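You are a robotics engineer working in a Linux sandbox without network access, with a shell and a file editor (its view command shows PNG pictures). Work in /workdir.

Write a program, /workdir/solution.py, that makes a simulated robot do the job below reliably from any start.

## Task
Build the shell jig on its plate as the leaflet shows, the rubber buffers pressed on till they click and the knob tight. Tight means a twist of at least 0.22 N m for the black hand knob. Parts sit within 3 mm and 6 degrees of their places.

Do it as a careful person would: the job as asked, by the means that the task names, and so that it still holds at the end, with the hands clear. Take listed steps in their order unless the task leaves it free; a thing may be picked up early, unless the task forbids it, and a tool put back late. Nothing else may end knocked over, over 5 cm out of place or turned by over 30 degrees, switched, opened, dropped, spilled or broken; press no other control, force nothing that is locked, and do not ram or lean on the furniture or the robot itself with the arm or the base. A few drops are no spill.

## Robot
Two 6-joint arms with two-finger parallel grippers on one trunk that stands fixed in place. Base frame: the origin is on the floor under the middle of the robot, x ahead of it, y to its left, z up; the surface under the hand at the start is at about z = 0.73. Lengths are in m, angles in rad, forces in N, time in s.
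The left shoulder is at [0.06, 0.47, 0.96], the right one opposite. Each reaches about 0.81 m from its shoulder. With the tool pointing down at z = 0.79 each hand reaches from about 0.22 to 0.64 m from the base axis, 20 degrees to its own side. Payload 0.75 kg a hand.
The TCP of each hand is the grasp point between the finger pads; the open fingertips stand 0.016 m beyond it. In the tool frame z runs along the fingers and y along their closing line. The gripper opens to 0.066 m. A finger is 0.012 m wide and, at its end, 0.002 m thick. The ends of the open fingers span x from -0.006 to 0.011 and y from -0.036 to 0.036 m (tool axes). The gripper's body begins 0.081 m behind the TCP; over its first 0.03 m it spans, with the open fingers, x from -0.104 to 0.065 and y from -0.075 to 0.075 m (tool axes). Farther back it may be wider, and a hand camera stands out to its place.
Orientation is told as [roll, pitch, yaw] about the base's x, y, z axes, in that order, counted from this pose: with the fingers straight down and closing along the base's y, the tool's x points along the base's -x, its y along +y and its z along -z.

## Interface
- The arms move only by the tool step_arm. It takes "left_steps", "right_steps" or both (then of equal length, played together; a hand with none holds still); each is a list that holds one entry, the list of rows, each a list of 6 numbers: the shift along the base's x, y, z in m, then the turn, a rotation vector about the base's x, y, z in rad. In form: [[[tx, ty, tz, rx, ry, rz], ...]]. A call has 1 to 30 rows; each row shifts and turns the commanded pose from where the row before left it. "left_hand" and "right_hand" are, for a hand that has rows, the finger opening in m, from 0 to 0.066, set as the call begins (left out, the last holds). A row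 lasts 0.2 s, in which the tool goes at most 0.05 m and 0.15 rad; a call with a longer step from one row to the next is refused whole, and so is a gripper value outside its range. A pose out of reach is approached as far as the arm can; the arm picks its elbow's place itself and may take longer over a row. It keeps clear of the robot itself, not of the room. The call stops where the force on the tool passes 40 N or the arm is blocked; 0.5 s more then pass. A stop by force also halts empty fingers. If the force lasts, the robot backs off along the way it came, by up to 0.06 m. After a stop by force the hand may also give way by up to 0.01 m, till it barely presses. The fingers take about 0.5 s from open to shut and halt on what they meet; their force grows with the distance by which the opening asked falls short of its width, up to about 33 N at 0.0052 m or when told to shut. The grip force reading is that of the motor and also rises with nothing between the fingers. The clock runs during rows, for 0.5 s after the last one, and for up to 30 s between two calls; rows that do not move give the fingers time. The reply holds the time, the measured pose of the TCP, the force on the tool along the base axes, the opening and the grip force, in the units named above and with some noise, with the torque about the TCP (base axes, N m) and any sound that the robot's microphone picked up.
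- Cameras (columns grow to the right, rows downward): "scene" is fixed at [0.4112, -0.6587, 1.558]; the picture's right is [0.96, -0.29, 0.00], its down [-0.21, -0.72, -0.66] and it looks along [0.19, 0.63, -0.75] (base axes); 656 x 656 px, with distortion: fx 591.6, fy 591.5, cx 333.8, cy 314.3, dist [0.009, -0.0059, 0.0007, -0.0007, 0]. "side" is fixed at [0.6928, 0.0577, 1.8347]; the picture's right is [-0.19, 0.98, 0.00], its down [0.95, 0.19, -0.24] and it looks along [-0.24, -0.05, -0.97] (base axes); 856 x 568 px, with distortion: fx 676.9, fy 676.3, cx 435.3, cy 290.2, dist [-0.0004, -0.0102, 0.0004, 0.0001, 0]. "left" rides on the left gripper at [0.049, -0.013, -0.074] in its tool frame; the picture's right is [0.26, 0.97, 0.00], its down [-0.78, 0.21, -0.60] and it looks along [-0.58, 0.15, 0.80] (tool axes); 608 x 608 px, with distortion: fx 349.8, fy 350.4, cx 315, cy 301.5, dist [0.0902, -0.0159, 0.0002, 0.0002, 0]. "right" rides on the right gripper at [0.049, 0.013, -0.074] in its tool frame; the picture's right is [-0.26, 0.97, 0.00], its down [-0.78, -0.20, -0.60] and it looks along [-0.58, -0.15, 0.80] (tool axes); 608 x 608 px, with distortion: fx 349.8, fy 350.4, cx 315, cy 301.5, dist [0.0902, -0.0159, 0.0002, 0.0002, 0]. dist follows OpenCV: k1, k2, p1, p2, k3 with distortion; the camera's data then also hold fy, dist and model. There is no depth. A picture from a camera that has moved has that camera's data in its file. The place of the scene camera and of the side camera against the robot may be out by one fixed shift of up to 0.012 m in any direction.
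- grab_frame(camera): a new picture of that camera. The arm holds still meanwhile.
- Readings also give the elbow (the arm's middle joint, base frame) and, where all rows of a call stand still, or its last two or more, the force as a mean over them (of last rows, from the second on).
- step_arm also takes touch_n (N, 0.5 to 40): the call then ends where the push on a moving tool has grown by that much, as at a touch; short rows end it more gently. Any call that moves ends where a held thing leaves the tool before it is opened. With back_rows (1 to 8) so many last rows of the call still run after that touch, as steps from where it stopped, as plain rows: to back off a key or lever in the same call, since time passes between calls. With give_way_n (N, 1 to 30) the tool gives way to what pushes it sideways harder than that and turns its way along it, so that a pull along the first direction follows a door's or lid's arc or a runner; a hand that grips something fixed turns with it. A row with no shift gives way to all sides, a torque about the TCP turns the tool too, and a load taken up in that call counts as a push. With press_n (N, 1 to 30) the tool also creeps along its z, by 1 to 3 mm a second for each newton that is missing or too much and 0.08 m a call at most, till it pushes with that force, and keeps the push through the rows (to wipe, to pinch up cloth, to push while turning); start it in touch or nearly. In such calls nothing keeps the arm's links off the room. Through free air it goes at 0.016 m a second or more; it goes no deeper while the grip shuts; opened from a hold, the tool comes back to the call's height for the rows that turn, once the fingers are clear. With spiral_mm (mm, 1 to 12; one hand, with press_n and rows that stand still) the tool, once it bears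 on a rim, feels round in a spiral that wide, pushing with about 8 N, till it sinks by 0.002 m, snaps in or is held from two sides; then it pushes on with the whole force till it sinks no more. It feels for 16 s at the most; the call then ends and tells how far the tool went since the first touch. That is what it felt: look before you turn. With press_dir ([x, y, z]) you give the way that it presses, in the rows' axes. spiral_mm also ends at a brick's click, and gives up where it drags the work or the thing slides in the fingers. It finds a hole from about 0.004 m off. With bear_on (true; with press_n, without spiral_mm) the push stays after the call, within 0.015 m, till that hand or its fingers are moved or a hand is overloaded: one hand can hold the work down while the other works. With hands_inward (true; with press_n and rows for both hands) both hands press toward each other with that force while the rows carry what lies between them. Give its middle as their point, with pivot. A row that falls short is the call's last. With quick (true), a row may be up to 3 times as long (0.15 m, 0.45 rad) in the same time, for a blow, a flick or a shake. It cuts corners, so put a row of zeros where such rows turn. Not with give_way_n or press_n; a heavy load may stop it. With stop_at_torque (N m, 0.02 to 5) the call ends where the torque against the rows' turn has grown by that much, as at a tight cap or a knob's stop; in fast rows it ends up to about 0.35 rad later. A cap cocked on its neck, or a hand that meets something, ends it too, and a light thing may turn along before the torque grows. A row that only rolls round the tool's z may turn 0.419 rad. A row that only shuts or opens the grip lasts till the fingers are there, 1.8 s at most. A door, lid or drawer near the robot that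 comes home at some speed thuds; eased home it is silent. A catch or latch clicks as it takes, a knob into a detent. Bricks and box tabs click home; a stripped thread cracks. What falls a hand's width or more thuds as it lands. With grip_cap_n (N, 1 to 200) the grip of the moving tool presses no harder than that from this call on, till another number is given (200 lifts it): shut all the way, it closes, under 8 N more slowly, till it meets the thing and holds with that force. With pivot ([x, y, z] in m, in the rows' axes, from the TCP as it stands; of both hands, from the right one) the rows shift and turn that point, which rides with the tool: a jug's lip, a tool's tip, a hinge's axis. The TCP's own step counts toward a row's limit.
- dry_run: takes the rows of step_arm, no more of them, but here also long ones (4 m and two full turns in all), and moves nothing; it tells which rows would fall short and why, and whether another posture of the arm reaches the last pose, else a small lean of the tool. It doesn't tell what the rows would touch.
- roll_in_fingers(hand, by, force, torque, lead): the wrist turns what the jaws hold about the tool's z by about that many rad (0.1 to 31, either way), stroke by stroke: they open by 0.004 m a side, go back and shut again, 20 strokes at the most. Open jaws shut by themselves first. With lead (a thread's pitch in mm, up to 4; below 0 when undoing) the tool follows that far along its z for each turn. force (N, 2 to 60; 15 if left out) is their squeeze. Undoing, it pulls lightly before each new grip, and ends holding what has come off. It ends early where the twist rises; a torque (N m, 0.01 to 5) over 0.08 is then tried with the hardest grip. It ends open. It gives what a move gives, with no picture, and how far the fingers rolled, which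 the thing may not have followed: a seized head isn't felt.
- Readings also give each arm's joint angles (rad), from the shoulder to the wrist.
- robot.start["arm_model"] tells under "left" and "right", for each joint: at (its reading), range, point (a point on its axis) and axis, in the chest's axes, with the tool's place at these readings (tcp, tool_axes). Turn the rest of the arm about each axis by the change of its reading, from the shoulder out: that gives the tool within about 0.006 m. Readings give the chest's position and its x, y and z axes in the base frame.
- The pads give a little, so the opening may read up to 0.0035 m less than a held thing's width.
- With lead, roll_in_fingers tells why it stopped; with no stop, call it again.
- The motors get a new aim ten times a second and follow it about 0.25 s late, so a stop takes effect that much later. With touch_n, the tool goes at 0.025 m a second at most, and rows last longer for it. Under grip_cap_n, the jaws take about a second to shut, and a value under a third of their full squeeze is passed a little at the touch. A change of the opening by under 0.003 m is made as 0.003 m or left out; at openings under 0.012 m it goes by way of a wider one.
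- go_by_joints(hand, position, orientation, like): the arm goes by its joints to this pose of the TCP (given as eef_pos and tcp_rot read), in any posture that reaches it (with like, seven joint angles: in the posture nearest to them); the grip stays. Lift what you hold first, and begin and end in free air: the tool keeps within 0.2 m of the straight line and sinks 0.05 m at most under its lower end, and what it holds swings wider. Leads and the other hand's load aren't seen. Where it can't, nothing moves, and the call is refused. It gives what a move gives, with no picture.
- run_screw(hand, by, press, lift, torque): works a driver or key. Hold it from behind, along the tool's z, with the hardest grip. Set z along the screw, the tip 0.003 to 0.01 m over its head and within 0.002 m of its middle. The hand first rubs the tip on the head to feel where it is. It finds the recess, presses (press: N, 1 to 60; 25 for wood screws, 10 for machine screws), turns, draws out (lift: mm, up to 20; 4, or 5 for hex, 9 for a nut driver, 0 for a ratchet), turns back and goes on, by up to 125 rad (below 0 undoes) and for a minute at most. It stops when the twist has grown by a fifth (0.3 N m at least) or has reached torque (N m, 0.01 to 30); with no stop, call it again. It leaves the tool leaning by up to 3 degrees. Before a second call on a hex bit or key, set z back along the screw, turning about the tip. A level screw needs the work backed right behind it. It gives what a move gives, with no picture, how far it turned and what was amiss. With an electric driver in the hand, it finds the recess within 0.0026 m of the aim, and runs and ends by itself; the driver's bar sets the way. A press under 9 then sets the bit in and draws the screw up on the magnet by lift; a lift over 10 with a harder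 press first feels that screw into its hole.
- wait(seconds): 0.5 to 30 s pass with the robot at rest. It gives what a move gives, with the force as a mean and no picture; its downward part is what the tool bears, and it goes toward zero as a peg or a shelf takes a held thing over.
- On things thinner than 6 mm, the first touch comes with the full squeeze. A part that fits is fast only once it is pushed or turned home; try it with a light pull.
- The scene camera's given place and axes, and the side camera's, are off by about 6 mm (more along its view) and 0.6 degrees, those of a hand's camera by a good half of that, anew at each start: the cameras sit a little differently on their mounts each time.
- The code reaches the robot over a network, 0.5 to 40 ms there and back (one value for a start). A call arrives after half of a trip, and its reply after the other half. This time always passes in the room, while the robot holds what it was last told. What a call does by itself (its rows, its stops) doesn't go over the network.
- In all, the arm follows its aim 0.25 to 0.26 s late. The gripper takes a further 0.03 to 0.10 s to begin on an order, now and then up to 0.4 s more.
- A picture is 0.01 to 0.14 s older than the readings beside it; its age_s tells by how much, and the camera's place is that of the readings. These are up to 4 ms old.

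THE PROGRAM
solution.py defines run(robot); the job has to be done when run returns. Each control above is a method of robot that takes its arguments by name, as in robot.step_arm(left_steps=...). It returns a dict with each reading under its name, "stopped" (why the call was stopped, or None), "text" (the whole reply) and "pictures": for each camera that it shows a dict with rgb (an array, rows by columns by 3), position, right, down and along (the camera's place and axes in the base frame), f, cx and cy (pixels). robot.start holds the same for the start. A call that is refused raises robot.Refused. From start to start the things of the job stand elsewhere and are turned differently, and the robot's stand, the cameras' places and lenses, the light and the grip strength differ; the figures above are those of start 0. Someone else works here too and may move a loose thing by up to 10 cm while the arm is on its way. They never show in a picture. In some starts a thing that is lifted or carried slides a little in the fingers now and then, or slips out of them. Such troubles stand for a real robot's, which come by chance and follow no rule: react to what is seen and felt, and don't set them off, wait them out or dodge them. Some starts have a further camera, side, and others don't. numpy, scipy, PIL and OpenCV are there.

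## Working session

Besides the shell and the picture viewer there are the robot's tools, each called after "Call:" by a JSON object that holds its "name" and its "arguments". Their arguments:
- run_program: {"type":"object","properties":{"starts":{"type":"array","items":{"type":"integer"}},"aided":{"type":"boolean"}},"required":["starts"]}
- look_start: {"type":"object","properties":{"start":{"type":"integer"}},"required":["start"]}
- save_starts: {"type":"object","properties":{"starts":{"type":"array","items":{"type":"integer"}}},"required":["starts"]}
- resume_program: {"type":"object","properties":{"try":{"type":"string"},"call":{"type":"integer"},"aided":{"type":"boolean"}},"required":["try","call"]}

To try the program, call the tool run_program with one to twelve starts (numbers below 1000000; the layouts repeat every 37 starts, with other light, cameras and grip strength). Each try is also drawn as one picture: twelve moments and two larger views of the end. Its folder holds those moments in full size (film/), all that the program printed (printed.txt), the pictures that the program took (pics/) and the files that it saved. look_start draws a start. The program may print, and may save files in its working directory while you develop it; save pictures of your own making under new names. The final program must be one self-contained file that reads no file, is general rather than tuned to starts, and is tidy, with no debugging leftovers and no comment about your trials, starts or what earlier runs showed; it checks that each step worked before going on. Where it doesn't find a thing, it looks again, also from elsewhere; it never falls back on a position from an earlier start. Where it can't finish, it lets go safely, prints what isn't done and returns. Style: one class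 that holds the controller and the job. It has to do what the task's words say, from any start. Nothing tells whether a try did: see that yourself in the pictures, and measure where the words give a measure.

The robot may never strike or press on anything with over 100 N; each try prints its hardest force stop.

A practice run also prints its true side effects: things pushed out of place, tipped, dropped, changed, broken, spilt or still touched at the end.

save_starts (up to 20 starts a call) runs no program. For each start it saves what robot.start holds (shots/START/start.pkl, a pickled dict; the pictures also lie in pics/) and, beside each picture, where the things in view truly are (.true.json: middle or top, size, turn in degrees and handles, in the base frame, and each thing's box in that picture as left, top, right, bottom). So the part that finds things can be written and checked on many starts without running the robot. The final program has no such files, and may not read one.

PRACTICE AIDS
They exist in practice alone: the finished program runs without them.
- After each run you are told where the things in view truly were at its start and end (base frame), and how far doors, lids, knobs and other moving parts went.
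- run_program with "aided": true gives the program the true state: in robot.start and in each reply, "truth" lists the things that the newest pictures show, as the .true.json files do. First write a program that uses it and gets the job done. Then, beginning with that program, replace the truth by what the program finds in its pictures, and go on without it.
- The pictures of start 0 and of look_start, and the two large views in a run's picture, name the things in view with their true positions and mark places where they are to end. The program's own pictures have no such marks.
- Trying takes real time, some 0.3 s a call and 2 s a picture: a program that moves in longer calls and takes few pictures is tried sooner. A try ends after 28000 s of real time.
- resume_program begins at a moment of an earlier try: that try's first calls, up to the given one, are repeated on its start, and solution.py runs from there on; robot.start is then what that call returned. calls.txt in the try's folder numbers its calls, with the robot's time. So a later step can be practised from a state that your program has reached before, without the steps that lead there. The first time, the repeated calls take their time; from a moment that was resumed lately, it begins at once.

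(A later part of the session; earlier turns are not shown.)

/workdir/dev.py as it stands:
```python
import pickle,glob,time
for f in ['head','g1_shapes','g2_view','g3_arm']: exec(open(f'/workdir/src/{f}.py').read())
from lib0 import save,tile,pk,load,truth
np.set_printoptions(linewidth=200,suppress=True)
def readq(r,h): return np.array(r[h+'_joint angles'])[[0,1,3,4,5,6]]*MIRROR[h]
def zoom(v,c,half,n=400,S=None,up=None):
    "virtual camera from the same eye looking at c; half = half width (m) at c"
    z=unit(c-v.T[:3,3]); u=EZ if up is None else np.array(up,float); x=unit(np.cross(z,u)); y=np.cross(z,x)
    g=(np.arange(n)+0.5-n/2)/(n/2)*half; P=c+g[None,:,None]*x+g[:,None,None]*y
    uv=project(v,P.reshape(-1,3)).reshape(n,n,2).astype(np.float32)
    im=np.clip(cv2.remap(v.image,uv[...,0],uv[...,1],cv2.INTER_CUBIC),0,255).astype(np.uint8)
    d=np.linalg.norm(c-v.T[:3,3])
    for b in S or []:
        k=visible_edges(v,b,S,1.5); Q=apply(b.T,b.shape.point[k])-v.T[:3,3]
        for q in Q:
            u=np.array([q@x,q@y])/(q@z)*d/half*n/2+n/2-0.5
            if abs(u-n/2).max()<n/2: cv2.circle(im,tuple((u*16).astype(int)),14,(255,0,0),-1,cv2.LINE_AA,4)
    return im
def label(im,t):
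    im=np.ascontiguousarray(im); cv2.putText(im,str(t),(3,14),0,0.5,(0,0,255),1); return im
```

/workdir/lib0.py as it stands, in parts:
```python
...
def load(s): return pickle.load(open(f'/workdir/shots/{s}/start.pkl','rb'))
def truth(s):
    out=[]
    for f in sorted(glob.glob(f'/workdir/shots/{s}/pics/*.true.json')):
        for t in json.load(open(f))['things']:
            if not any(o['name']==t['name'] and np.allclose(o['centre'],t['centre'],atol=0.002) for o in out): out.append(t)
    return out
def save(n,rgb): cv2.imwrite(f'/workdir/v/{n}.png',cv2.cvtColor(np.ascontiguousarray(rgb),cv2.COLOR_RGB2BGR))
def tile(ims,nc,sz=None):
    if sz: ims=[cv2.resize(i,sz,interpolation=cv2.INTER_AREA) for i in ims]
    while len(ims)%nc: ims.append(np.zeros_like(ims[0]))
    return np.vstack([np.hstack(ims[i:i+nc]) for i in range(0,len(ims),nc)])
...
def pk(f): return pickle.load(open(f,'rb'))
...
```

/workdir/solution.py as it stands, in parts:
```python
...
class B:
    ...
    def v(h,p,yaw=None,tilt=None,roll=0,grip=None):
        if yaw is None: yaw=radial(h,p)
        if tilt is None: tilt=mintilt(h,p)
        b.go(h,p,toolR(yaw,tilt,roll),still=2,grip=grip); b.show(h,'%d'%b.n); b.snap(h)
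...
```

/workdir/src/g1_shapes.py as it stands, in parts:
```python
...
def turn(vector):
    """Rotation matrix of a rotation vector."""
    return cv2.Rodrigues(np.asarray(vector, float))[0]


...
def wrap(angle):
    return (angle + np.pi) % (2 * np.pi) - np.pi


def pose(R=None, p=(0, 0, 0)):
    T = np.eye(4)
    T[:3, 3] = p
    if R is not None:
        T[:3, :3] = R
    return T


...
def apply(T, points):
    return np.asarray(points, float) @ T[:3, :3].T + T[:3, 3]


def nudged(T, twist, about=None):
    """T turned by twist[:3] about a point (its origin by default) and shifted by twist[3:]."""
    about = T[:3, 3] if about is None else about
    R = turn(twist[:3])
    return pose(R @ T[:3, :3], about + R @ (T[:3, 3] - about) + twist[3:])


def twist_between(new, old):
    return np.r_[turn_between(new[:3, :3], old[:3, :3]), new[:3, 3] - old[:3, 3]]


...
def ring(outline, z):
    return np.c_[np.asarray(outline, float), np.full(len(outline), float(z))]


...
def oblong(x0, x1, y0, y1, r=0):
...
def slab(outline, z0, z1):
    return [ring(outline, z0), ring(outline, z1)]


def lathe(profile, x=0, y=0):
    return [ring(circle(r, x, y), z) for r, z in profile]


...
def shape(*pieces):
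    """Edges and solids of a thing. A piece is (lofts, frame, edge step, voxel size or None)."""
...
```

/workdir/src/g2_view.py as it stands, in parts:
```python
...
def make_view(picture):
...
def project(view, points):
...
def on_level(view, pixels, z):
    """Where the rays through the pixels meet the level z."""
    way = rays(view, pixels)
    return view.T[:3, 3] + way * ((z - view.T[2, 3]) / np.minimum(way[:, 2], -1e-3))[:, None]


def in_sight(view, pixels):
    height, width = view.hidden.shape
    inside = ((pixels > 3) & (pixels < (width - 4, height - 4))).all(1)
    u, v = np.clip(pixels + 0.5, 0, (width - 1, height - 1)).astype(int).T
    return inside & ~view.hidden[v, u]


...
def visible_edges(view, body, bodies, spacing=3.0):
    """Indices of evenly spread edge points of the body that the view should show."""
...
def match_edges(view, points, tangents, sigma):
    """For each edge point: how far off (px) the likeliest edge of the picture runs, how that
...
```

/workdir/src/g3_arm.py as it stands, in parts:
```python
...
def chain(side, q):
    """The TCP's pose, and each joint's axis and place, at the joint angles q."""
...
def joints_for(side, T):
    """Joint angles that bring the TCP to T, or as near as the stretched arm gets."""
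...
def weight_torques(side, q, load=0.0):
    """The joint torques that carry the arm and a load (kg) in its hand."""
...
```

View /workdir/v/a.png

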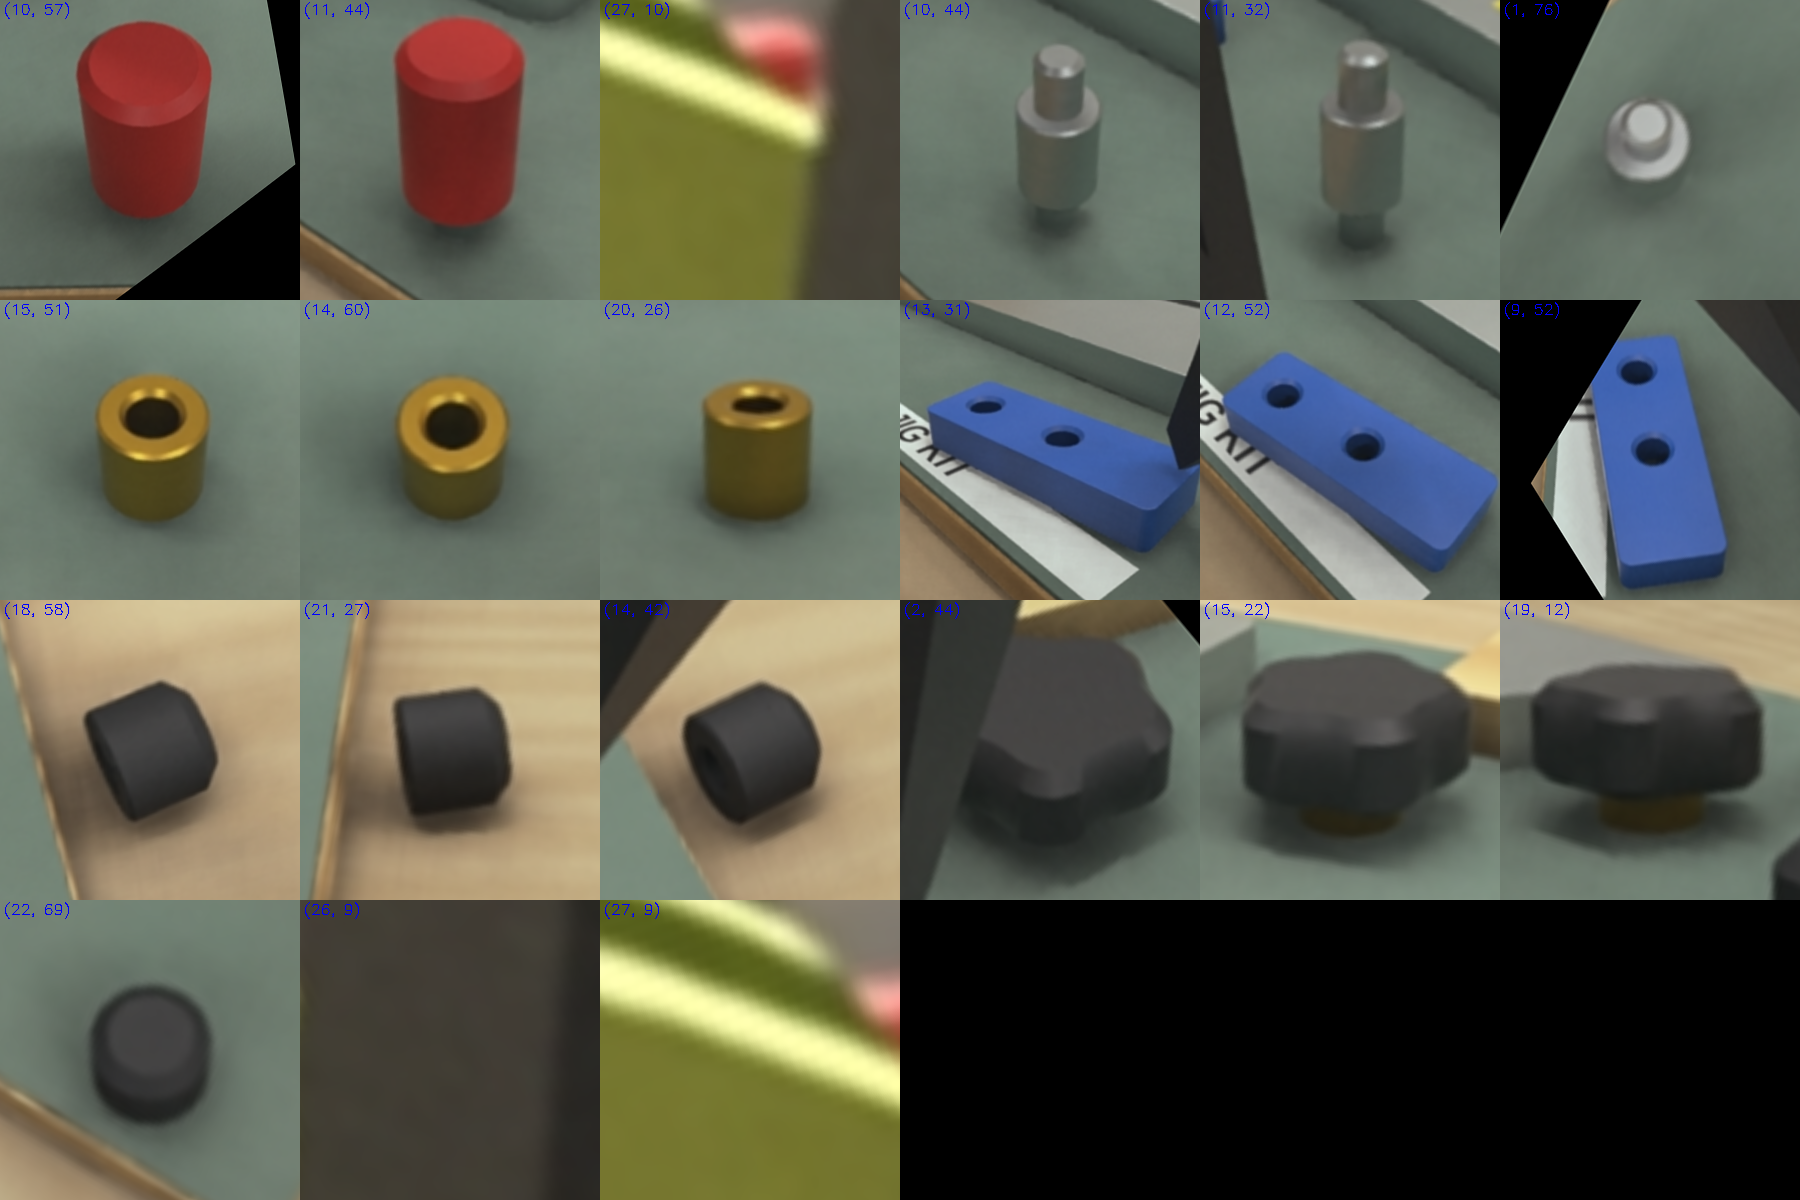

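```bash
cd /workdir; cat > sp.py <<'E'
from dev import *
pics,E,G=pk('ba2.pkl'); I4=np.eye(4)
def lobes(g,inset):
    a=np.arange(60)*np.pi/30; d=np.abs(wrap(5*a))/5
    r=np.interp(d,np.radians([0,6,12,18,24,30,36]),[g.r0,g.r1,g.r2,g.r3,g.r4,g.r5,g.r6])-inset
    return np.c_[r*np.cos(a),r*np.sin(a)]
def hole(r,x,y,top,c): return lathe([(r+c,top),(r,top-c),(r,c),(r+c,0)],x,y)
DEF={
'stop post':(dict(a=10,c=2,ch=2),lambda g:[lathe([(4,0),(5,1),(5,g.a),(10,g.a),(10,40-g.ch),(10-g.c,40)])]),
'heel pin':(dict(a=10,b=28,r=4,r2=4,c=1,c2=0.5),lambda g:[lathe([(g.r-1,0),(g.r,1),(g.r,g.a),(7,g.a),(7,g.b-g.c2),(7-g.c2,g.b),(g.r2,g.b),(g.r2,38-g.c),(g.r2-g.c,38)])]),
'brass sleeve':(dict(r=4.4,c=1.2,o=0.6),lambda g:[lathe([(9-g.o,0),(9,g.o),(9,18-g.o),(9-g.o,18)]),hole(g.r,0,0,18,g.c)]),
'clamp strap':(dict(a=2,b=-26,r=4.4,r2=4.4,c=1.2,k=3,l=36.5),lambda g:[slab(oblong(-g.l,g.l,-13,13,g.k),0,12),hole(g.r,g.a,0,12,g.c),hole(g.r2,g.b,0,12,g.c)]),
'rubber buffer':(dict(c=3,ch=3,r=4,h=17,R=10),lambda g:[lathe([(g.R,0),(g.R,g.h-g.ch),(g.R-g.c,g.h)]),lathe([(g.r,10),(g.r,0)])]),
'black hand knob':(dict(a=8,r=9,c=2,r0=19.5,r1=19.5,r2=19,r3=18,r4=17,r5=16.3,r6=16,c2=1.5),lambda g:[lathe([(g.r,0),(g.r,g.a)]),[ring(lobes(g,g.c2),g.a),ring(lobes(g,0),g.a+g.c2),ring(lobes(g,0),24-g.c),ring(lobes(g,g.c),24)]]),
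}
ims=[]
for t in truth(0)[5:10]+truth(0)[15:]:
    g,f=DEF[t['name']]; g=dict(g); c=np.array(t['centre']); L=[p for p in pics if p.s==0 and p.i<23 and in_sight(p.v,project(p.v,c[None]))[0] and np.linalg.norm(p.v.T[:3,3]-c)<0.27]
    L.sort(key=lambda p:np.linalg.norm(p.v.T[:3,3]-c))
    R=turn(EZ*np.radians(t['yaw']+(180 if 'strap' in t['name'] else 0)))
    if t['tilt']: R=turn(EZ*np.radians(-91))@turn(EY*np.radians(86))
    T=pose(R,c-R[:,2]*t['size'][2]/2); sh=lambda g,v=0.4:shape((f(Record(**g)),I4,0.5,v)); T0=T.copy(); C0=[p.v.T.copy() for p in L]
    if 'knob' in t['name']:
        best=[]
        for a in np.arange(0,72,4):
            b=Record(shape=sh(g),T=T@pose(turn(EZ*np.radians(a)))); s=0
            for p in L:
                k=visible_edges(p.v,b,[b]); s+=match_edges(p.v,apply(b.T,b.shape.point[k]),b.shape.tangent[k]@b.T[:3,:3].T,1.5)[2].sum()
            best.append((s,a))
        print(max(best)); T=T@pose(turn(EZ*np.radians(max(best)[1]))); T0=T.copy()
    for it,sig in enumerate([6,4,3,2,2,1.5,1.5,1,1,1,1]):
        b=Record(shape=sh(g),T=T); D=np.stack([(sh({**g,k:g[k]+1e-7},None).point-b.shape.point)/1e-7 for k in g],2); n=len(g)+6+3*len(L)
        H=np.diag(np.r_[[1.]*len(g),np.array([1e2,1e2,1e1] if t['tilt'] else [1e3,1e3,1e1])**2,1e5,1e5,1e7,[1/0.0006**2]*3*len(L)]); r=-H@np.r_[[0]*len(g),twist_between(T,T0),np.concatenate([p.v.T[:3,3]-C[:3,3] for p,C in zip(L,C0)])]
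        for j,p in enumerate(L):
            k=visible_edges(p.v,b,[b],2); P=apply(T,b.shape.point[k]); off,sl,tr=match_edges(p.v,P,b.shape.tangent[k]@T[:3,:3].T,sig); w=np.sqrt(tr)/sig
            J=np.zeros((len(k),n)); J[:,:len(g)]=np.einsum('ni,nik->nk',sl@T[:3,:3],D[k])*(it>2); J[:,len(g):len(g)+6]=np.c_[np.cross(P-T[:3,3],sl),sl]; J[:,len(g)+6+3*j:][:,:3]=-sl; J*=w[:,None]
            H+=J.T@J; r+=J.T@(off*w)
        x=np.linalg.solve(H,r)
        for j,k in enumerate(g): g[k]+=x[j]
        T=nudged(T,x[len(g):len(g)+6])
        for j,p in enumerate(L): p.v.T[:3,3]+=x[len(g)+6+3*j:][:3]
    print(t['name'],len(L),{k:round(float(v),2) for k,v in g.items()},(twist_between(T,T0)*1000).round(1))
    b=Record(shape=sh(g),T=T); ims+=[zoom(p.v,c,0.04 if 'strap' in t['name'] else 0.025,400,[b]) for p in L[:2]]
save('a',tile(ims,4))
E
python3 sp.py
```

```text
stop post 2 {'a': 10.03, 'c': 1.95, 'ch': 2.15} [ 0.6  1.  12.2  2.8  0.6 -0.3]
heel pin 2 {'a': 10.45, 'b': 27.68, 'r': 4.13, 'r2': 3.94, 'c': 0.97, 'c2': 0.15} [ 0.2  0.2 33.3  2.7  0.6 -0.3]
brass sleeve 3 {'r': 4.5, 'c': 0.74, 'o': 0.16} [  0.9  -0.9 -20.7   1.6   0.3  -0.8]
clamp strap 3 {'a': 3.5, 'b': -24.75, 'r': 4.4, 'r2': 4.48, 'c': 1.13, 'k': 3.0, 'l': 36.67} [-0.1 -0.6  2.7  0.3 -0.4 -0.2]
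rubber buffer 4 {'c': 3.51, 'ch': 1.19, 'r': 9.93, 'h': 16.68, 'R': 9.88} [ 12.3   1.6 188.7  -0.7  -0.8   0. ]
(np.float64(102.642783834631), np.int64(20))
black hand knob 2 {'a': 9.32, 'r': 8.24, 'c': 2.73, 'r0': 19.7, 'r1': 19.61, 'r2': 19.17, 'r3': 18.41, 'r4': 17.46, 'r5': 17.14, 'r6': 16.89, 'c2': 0.26} [  0.1  -0.1 -26.2   0.   -0.3   0. ]
```

View /workdir/v/a.png

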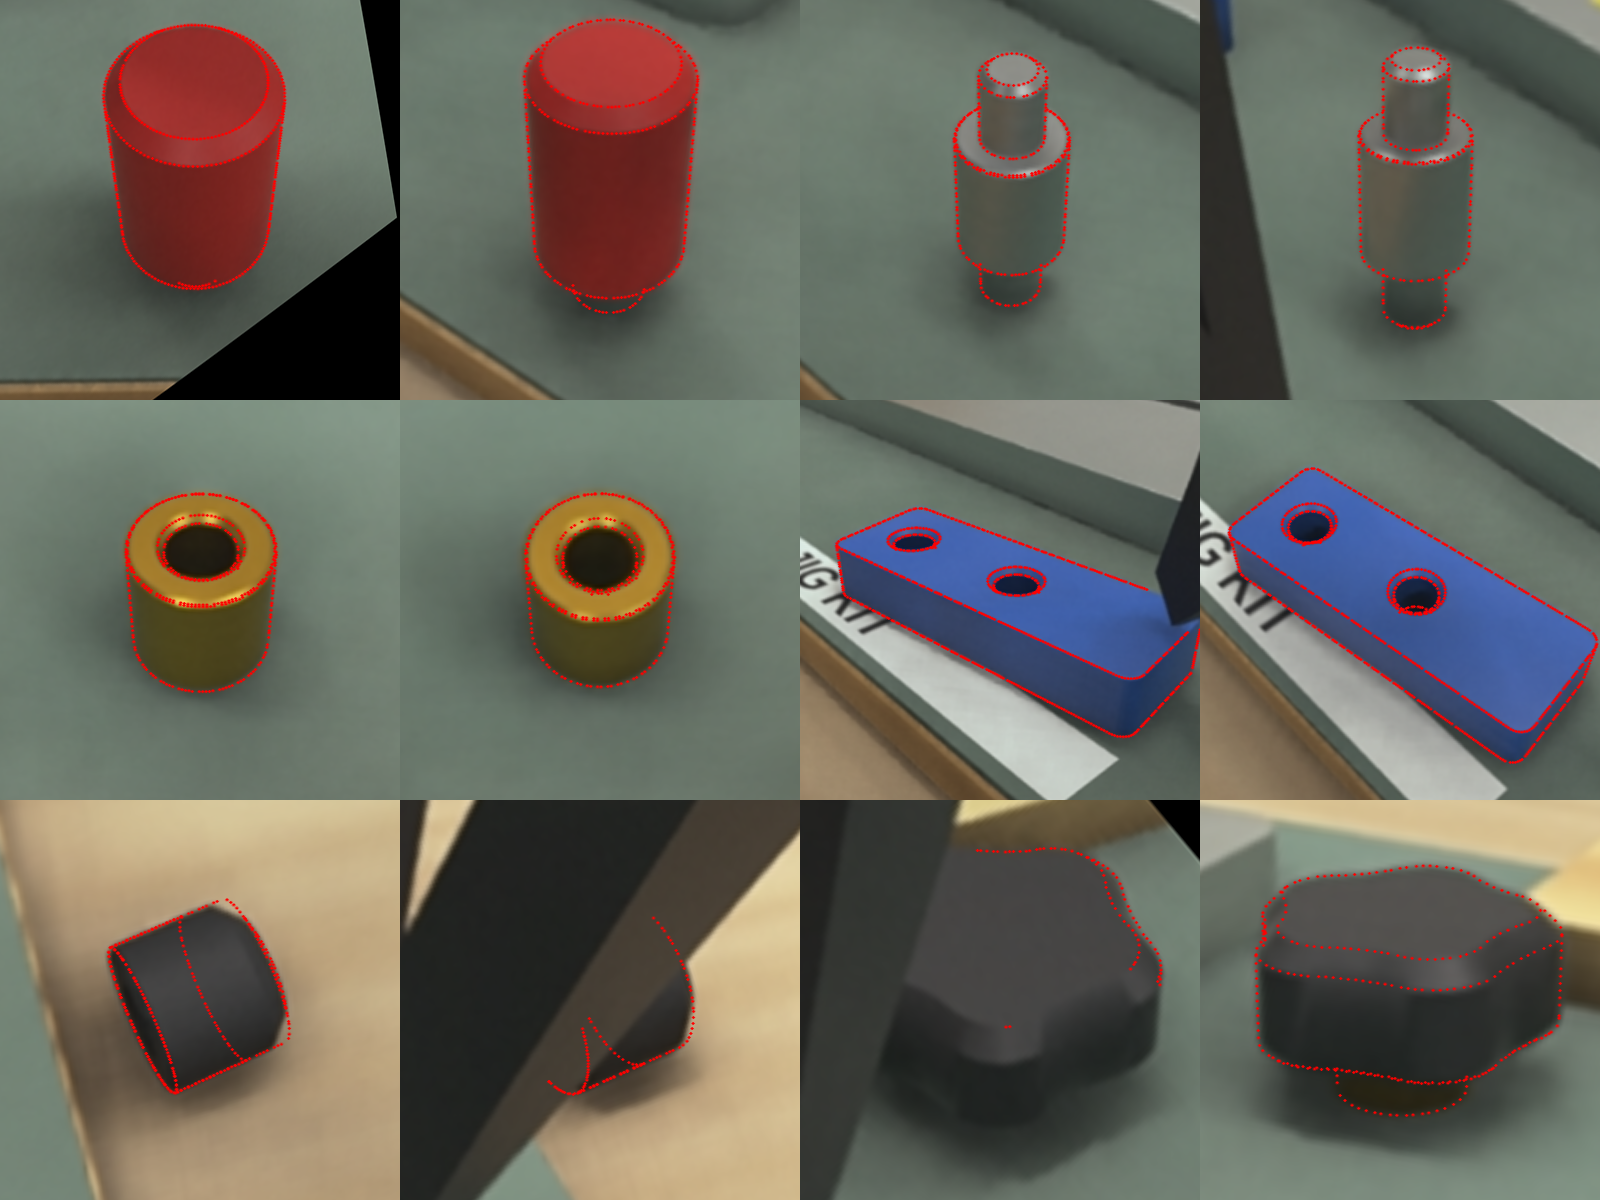

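```bash
cd /workdir; cat > t.py <<'E'
from dev import *
def hand_read(r,h): return pose(Rotation.from_euler('xyz',r[h+'_tcp_rot']).as_matrix()@np.diag([-1,1,-1.]),r[h+'_eef_pos'])
log=pk('runs/007_start6/log.pkl')
for h in SHOULDER:
    L=[(joints_for(h,pose(c[1],c[0])),readq(r,h),r) for s,c,r in log if s==h]
    print(h,np.std([joints_for(h,hand_read(r,h))-q for _,q,r in L],0).round(4),np.mean([joints_for(h,hand_read(r,h))-q for _,q,r in L],0).round(4))
    for j in range(6):
        X=[];y=[]
        for (c0,q0,_),(c,q,r) in zip(L,L[1:]):
            if abs(q[j]-q0[j])>0.12:
                t=weight_torques(h,q)[j]; w=np.sign(q[j]-q0[j]); X.append([1,w,t,w*abs(t)]); y.append(c[j]-q[j])
        X=np.array(X);y=np.array(y); x=np.linalg.lstsq(np.vstack([X,np.eye(4)*0.03]),np.r_[y,0,0,0,0],rcond=None)[0]
        print(j,len(y),(x*1000).round(1),'res',(np.std(y-X@x)*1000).round(1),'tau',X[:,2].min().round(2),X[:,2].max().round(2))
    # stiffness from the force reading
    X=[];Y=[]
    for c,q,r in L:
        T,A,P=chain(h,q); tau=np.cross(A,T[:3,3]-P)@np.array(r[h+'_contact_force'])+A@np.array(r[h+'_moment']); X.append(c-q); Y.append(tau)
    X=np.array(X);Y=np.array(Y); W=np.array([weight_torques(h,q) for c,q,r in L])
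    for j in range(6):
        A=np.c_[X[:,j],W[:,j],np.ones(len(X))]; x=np.linalg.lstsq(A,Y[:,j],rcond=None)[0]; print('  k',j,x.round(2),np.std(Y[:,j]-A@x).round(3),np.std(Y[:,j]).round(3))
E
python3 t.py; head -c 1500 runs/007_start6/calls.txt
```

```text
left [0.0008 0.001  0.0014 0.001  0.0011 0.0012] [ 0.0001 -0.0001  0.0006 -0.0002 -0.0012 -0.0005]
0 15 [-5.3 -1.5  0.   0. ] res 3.4 tau 0.0 0.0
1 25 [ -9.5 -12.5   0.4   3.6] res 7.1 tau -8.44 -2.55
2 29 [127.2 -44.3  34.   14.6] res 10.6 tau -3.68 -2.72
3 14 [ 15.   -1.5 -48.2  39. ] res 8.2 tau -0.28 0.29
4 24 [-26.    4.4 -32.1   1.8] res 13.6 tau -0.51 0.06
5 26 [ -13.4    5.8  247.3 -252.6] res 9.8 tau -0.02 0.03
  k 0 [-7.07  0.   -0.11] 0.352 0.353
  k 1 [44.66 -0.09  0.59] 1.084 1.273
  k 2 [-176.1     4.35   16.69] 3.397 4.119
  k 3 [-2.74 -0.5   0.04] 0.14 0.151
  k 4 [24.69  1.9   0.73] 3.082 3.101
  k 5 [0.66 2.45 0.  ] 0.032 0.039
right [0.0006 0.0008 0.0012 0.001  0.0012 0.0011] [ 0.     -0.0002  0.0006  0.     -0.0013  0.0012]
0 19 [5.2 0.5 0.  0. ] res 5.6 tau 0.0 0.0
1 20 [11.5 13.9  3.7  0.6] res 6.7 tau -8.71 -2.6
2 24 [ 36.2 -46.    7.6  16.3] res 14.1 tau -3.68 -3.13
3 15 [ -9.9   6.4  -7.5 -18.1] res 9.7 tau -0.45 0.41
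4 18 [-29.5  16.4 -68.8 -33.8] res 11.7 tau -0.38 -0.06
5 23 [ 10.6   5.4  53.6 -48.6] res 10.9 tau -0.03 0.03
  k 0 [-7.28  0.   -0.09] 0.513 0.514
  k 1 [11.99 -0.17 -0.27] 0.743 0.807
  k 2 [-120.09  -10.29  -33.84] 2.923 3.681
  k 3 [ 0.97 -0.41  0.07] 0.153 0.167
  k 4 [110.65   4.32   2.39] 2.412 2.714
  k 5 [0.21 2.21 0.  ] 0.036 0.042
1 2.2 s step_arm
2 4.3 s step_arm
3 6.7 s step_arm
4 8.4 s step_arm
5 8.4 s grab_frame
6 10.2 s step_arm
7 10.2 s grab_frame
8 13.1 s step_arm
9 13.1 s grab_frame
10 15.7 s step_arm
11 15.7 s grab_frame
12 17.4 s step_arm
13 17.4 s grab_frame
14 19.6 s step_arm
15 19.6 s grab_frame
16 21.3 s step_arm
17 21.3 s grab_frame
18 23.5 s step_arm
19 23.5 s grab_frame
20 25.2 s step_arm
21 25.2 s grab_frame
22 28.0 s step_arm
23 28.0 s grab_frame
24 30.1 s step_arm
25 30.1 s grab_frame
26 32.1 s step_arm
27 32.1 s grab_frame
28 34.0 s step_arm
29 34.0 s grab_frame
30 35.4 s step_arm
31 35.4 s grab_frame
32 37.3 s step_arm
33 37.3 s grab_frame
34 38.9 s step_arm
35 38.9 s grab_frame
36 40.2 s step_arm
37 40.2 s grab_frame
38 41.8 s step_arm
39 41.8 s grab_frame
40 45.1 s step_arm
41 45.1 s grab_frame
42 46.5 s step_arm
43 46.5 s grab_frame
44 48.4 s step_arm
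45 48.5 s grab_frame
46 50.2 s step_arm
47 50.2 s grab_frame
48 51.7 s step_arm
49 52.9 s step_arm
50 52.9 s grab_frame
51 53.6 s step_arm
52 54.7 s step_arm
53 54.7 s grab_frame
54 55.5 s step_arm
55 56.6 s step_arm
56 56.6 s grab_frame
57 57.4 s step_arm
58 58.5 s step_arm
59 58.5 s grab_frame
60 59.2 s step_arm
61 60.3 s step_arm
62 60.4 s grab_frame
63 61.1 s step_arm
64 62.2 s step_arm
65 62.2 s grab_frame
66 63.0 s step_arm
67 64.1 s step_arm
68 64.1 s grab_frame
69 64.8 s step_arm
70 65.9 s step_arm
71 66.0 s grab_frame
72 67.3 s step_arm
73 67.3 s grab_frame
74 68.7 s step_arm
75 68.7 s grab_frame
76 70.0 s step_arm
77 70.
```

```bash
cd /workdir; cat > t.py <<'E'
from dev import *
for s in (0,6,20):
  d=load(s); a=make_view(d['pictures']['side']); b=make_view(d['pictures']['scene'])
  if s==0:
    for z in (0.80,0.83,0.86): print(z,on_level(a,[(100,67),(834,197)],z).round(3),on_level(b,[(80,320),(80,640)],z).round(3))
    print(project(a,np.array([[0.06,0.47,z] for z in (0.83,0.88,0.91)])))
ims=[]
for i in (29,30,31,32,33):
    d=pk(f'runs/007_start6/p{i:03d}.pkl'); ims.append(label(d['rgb'][::-1,::-1].copy(),d['read']['left_finger_gap']))
ims.append(cv2.resize(load(6)['pictures']['scene']['rgb'],(608,608)))
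save('a',tile(ims,3))
E
python3 t.py
```

```text
0.8 [[ 0.159 -0.634  0.8  ]
 [ 0.159  0.618  0.8  ]] [[ 0.188  0.095  0.8  ]
 [ 0.182 -0.411  0.8  ]]
0.83 [[ 0.174 -0.614  0.83 ]
 [ 0.174  0.602  0.83 ]] [[ 0.197  0.065  0.83 ]
 [ 0.191 -0.42   0.83 ]]
0.86 [[ 0.19  -0.594  0.86 ]
 [ 0.19   0.585  0.86 ]] [[ 0.206  0.035  0.86 ]
 [ 0.2   -0.43   0.86 ]]
[[756.5015457  118.47806821]
 [771.14575598 102.88339938]
 [780.58427417  92.82921784]]
```

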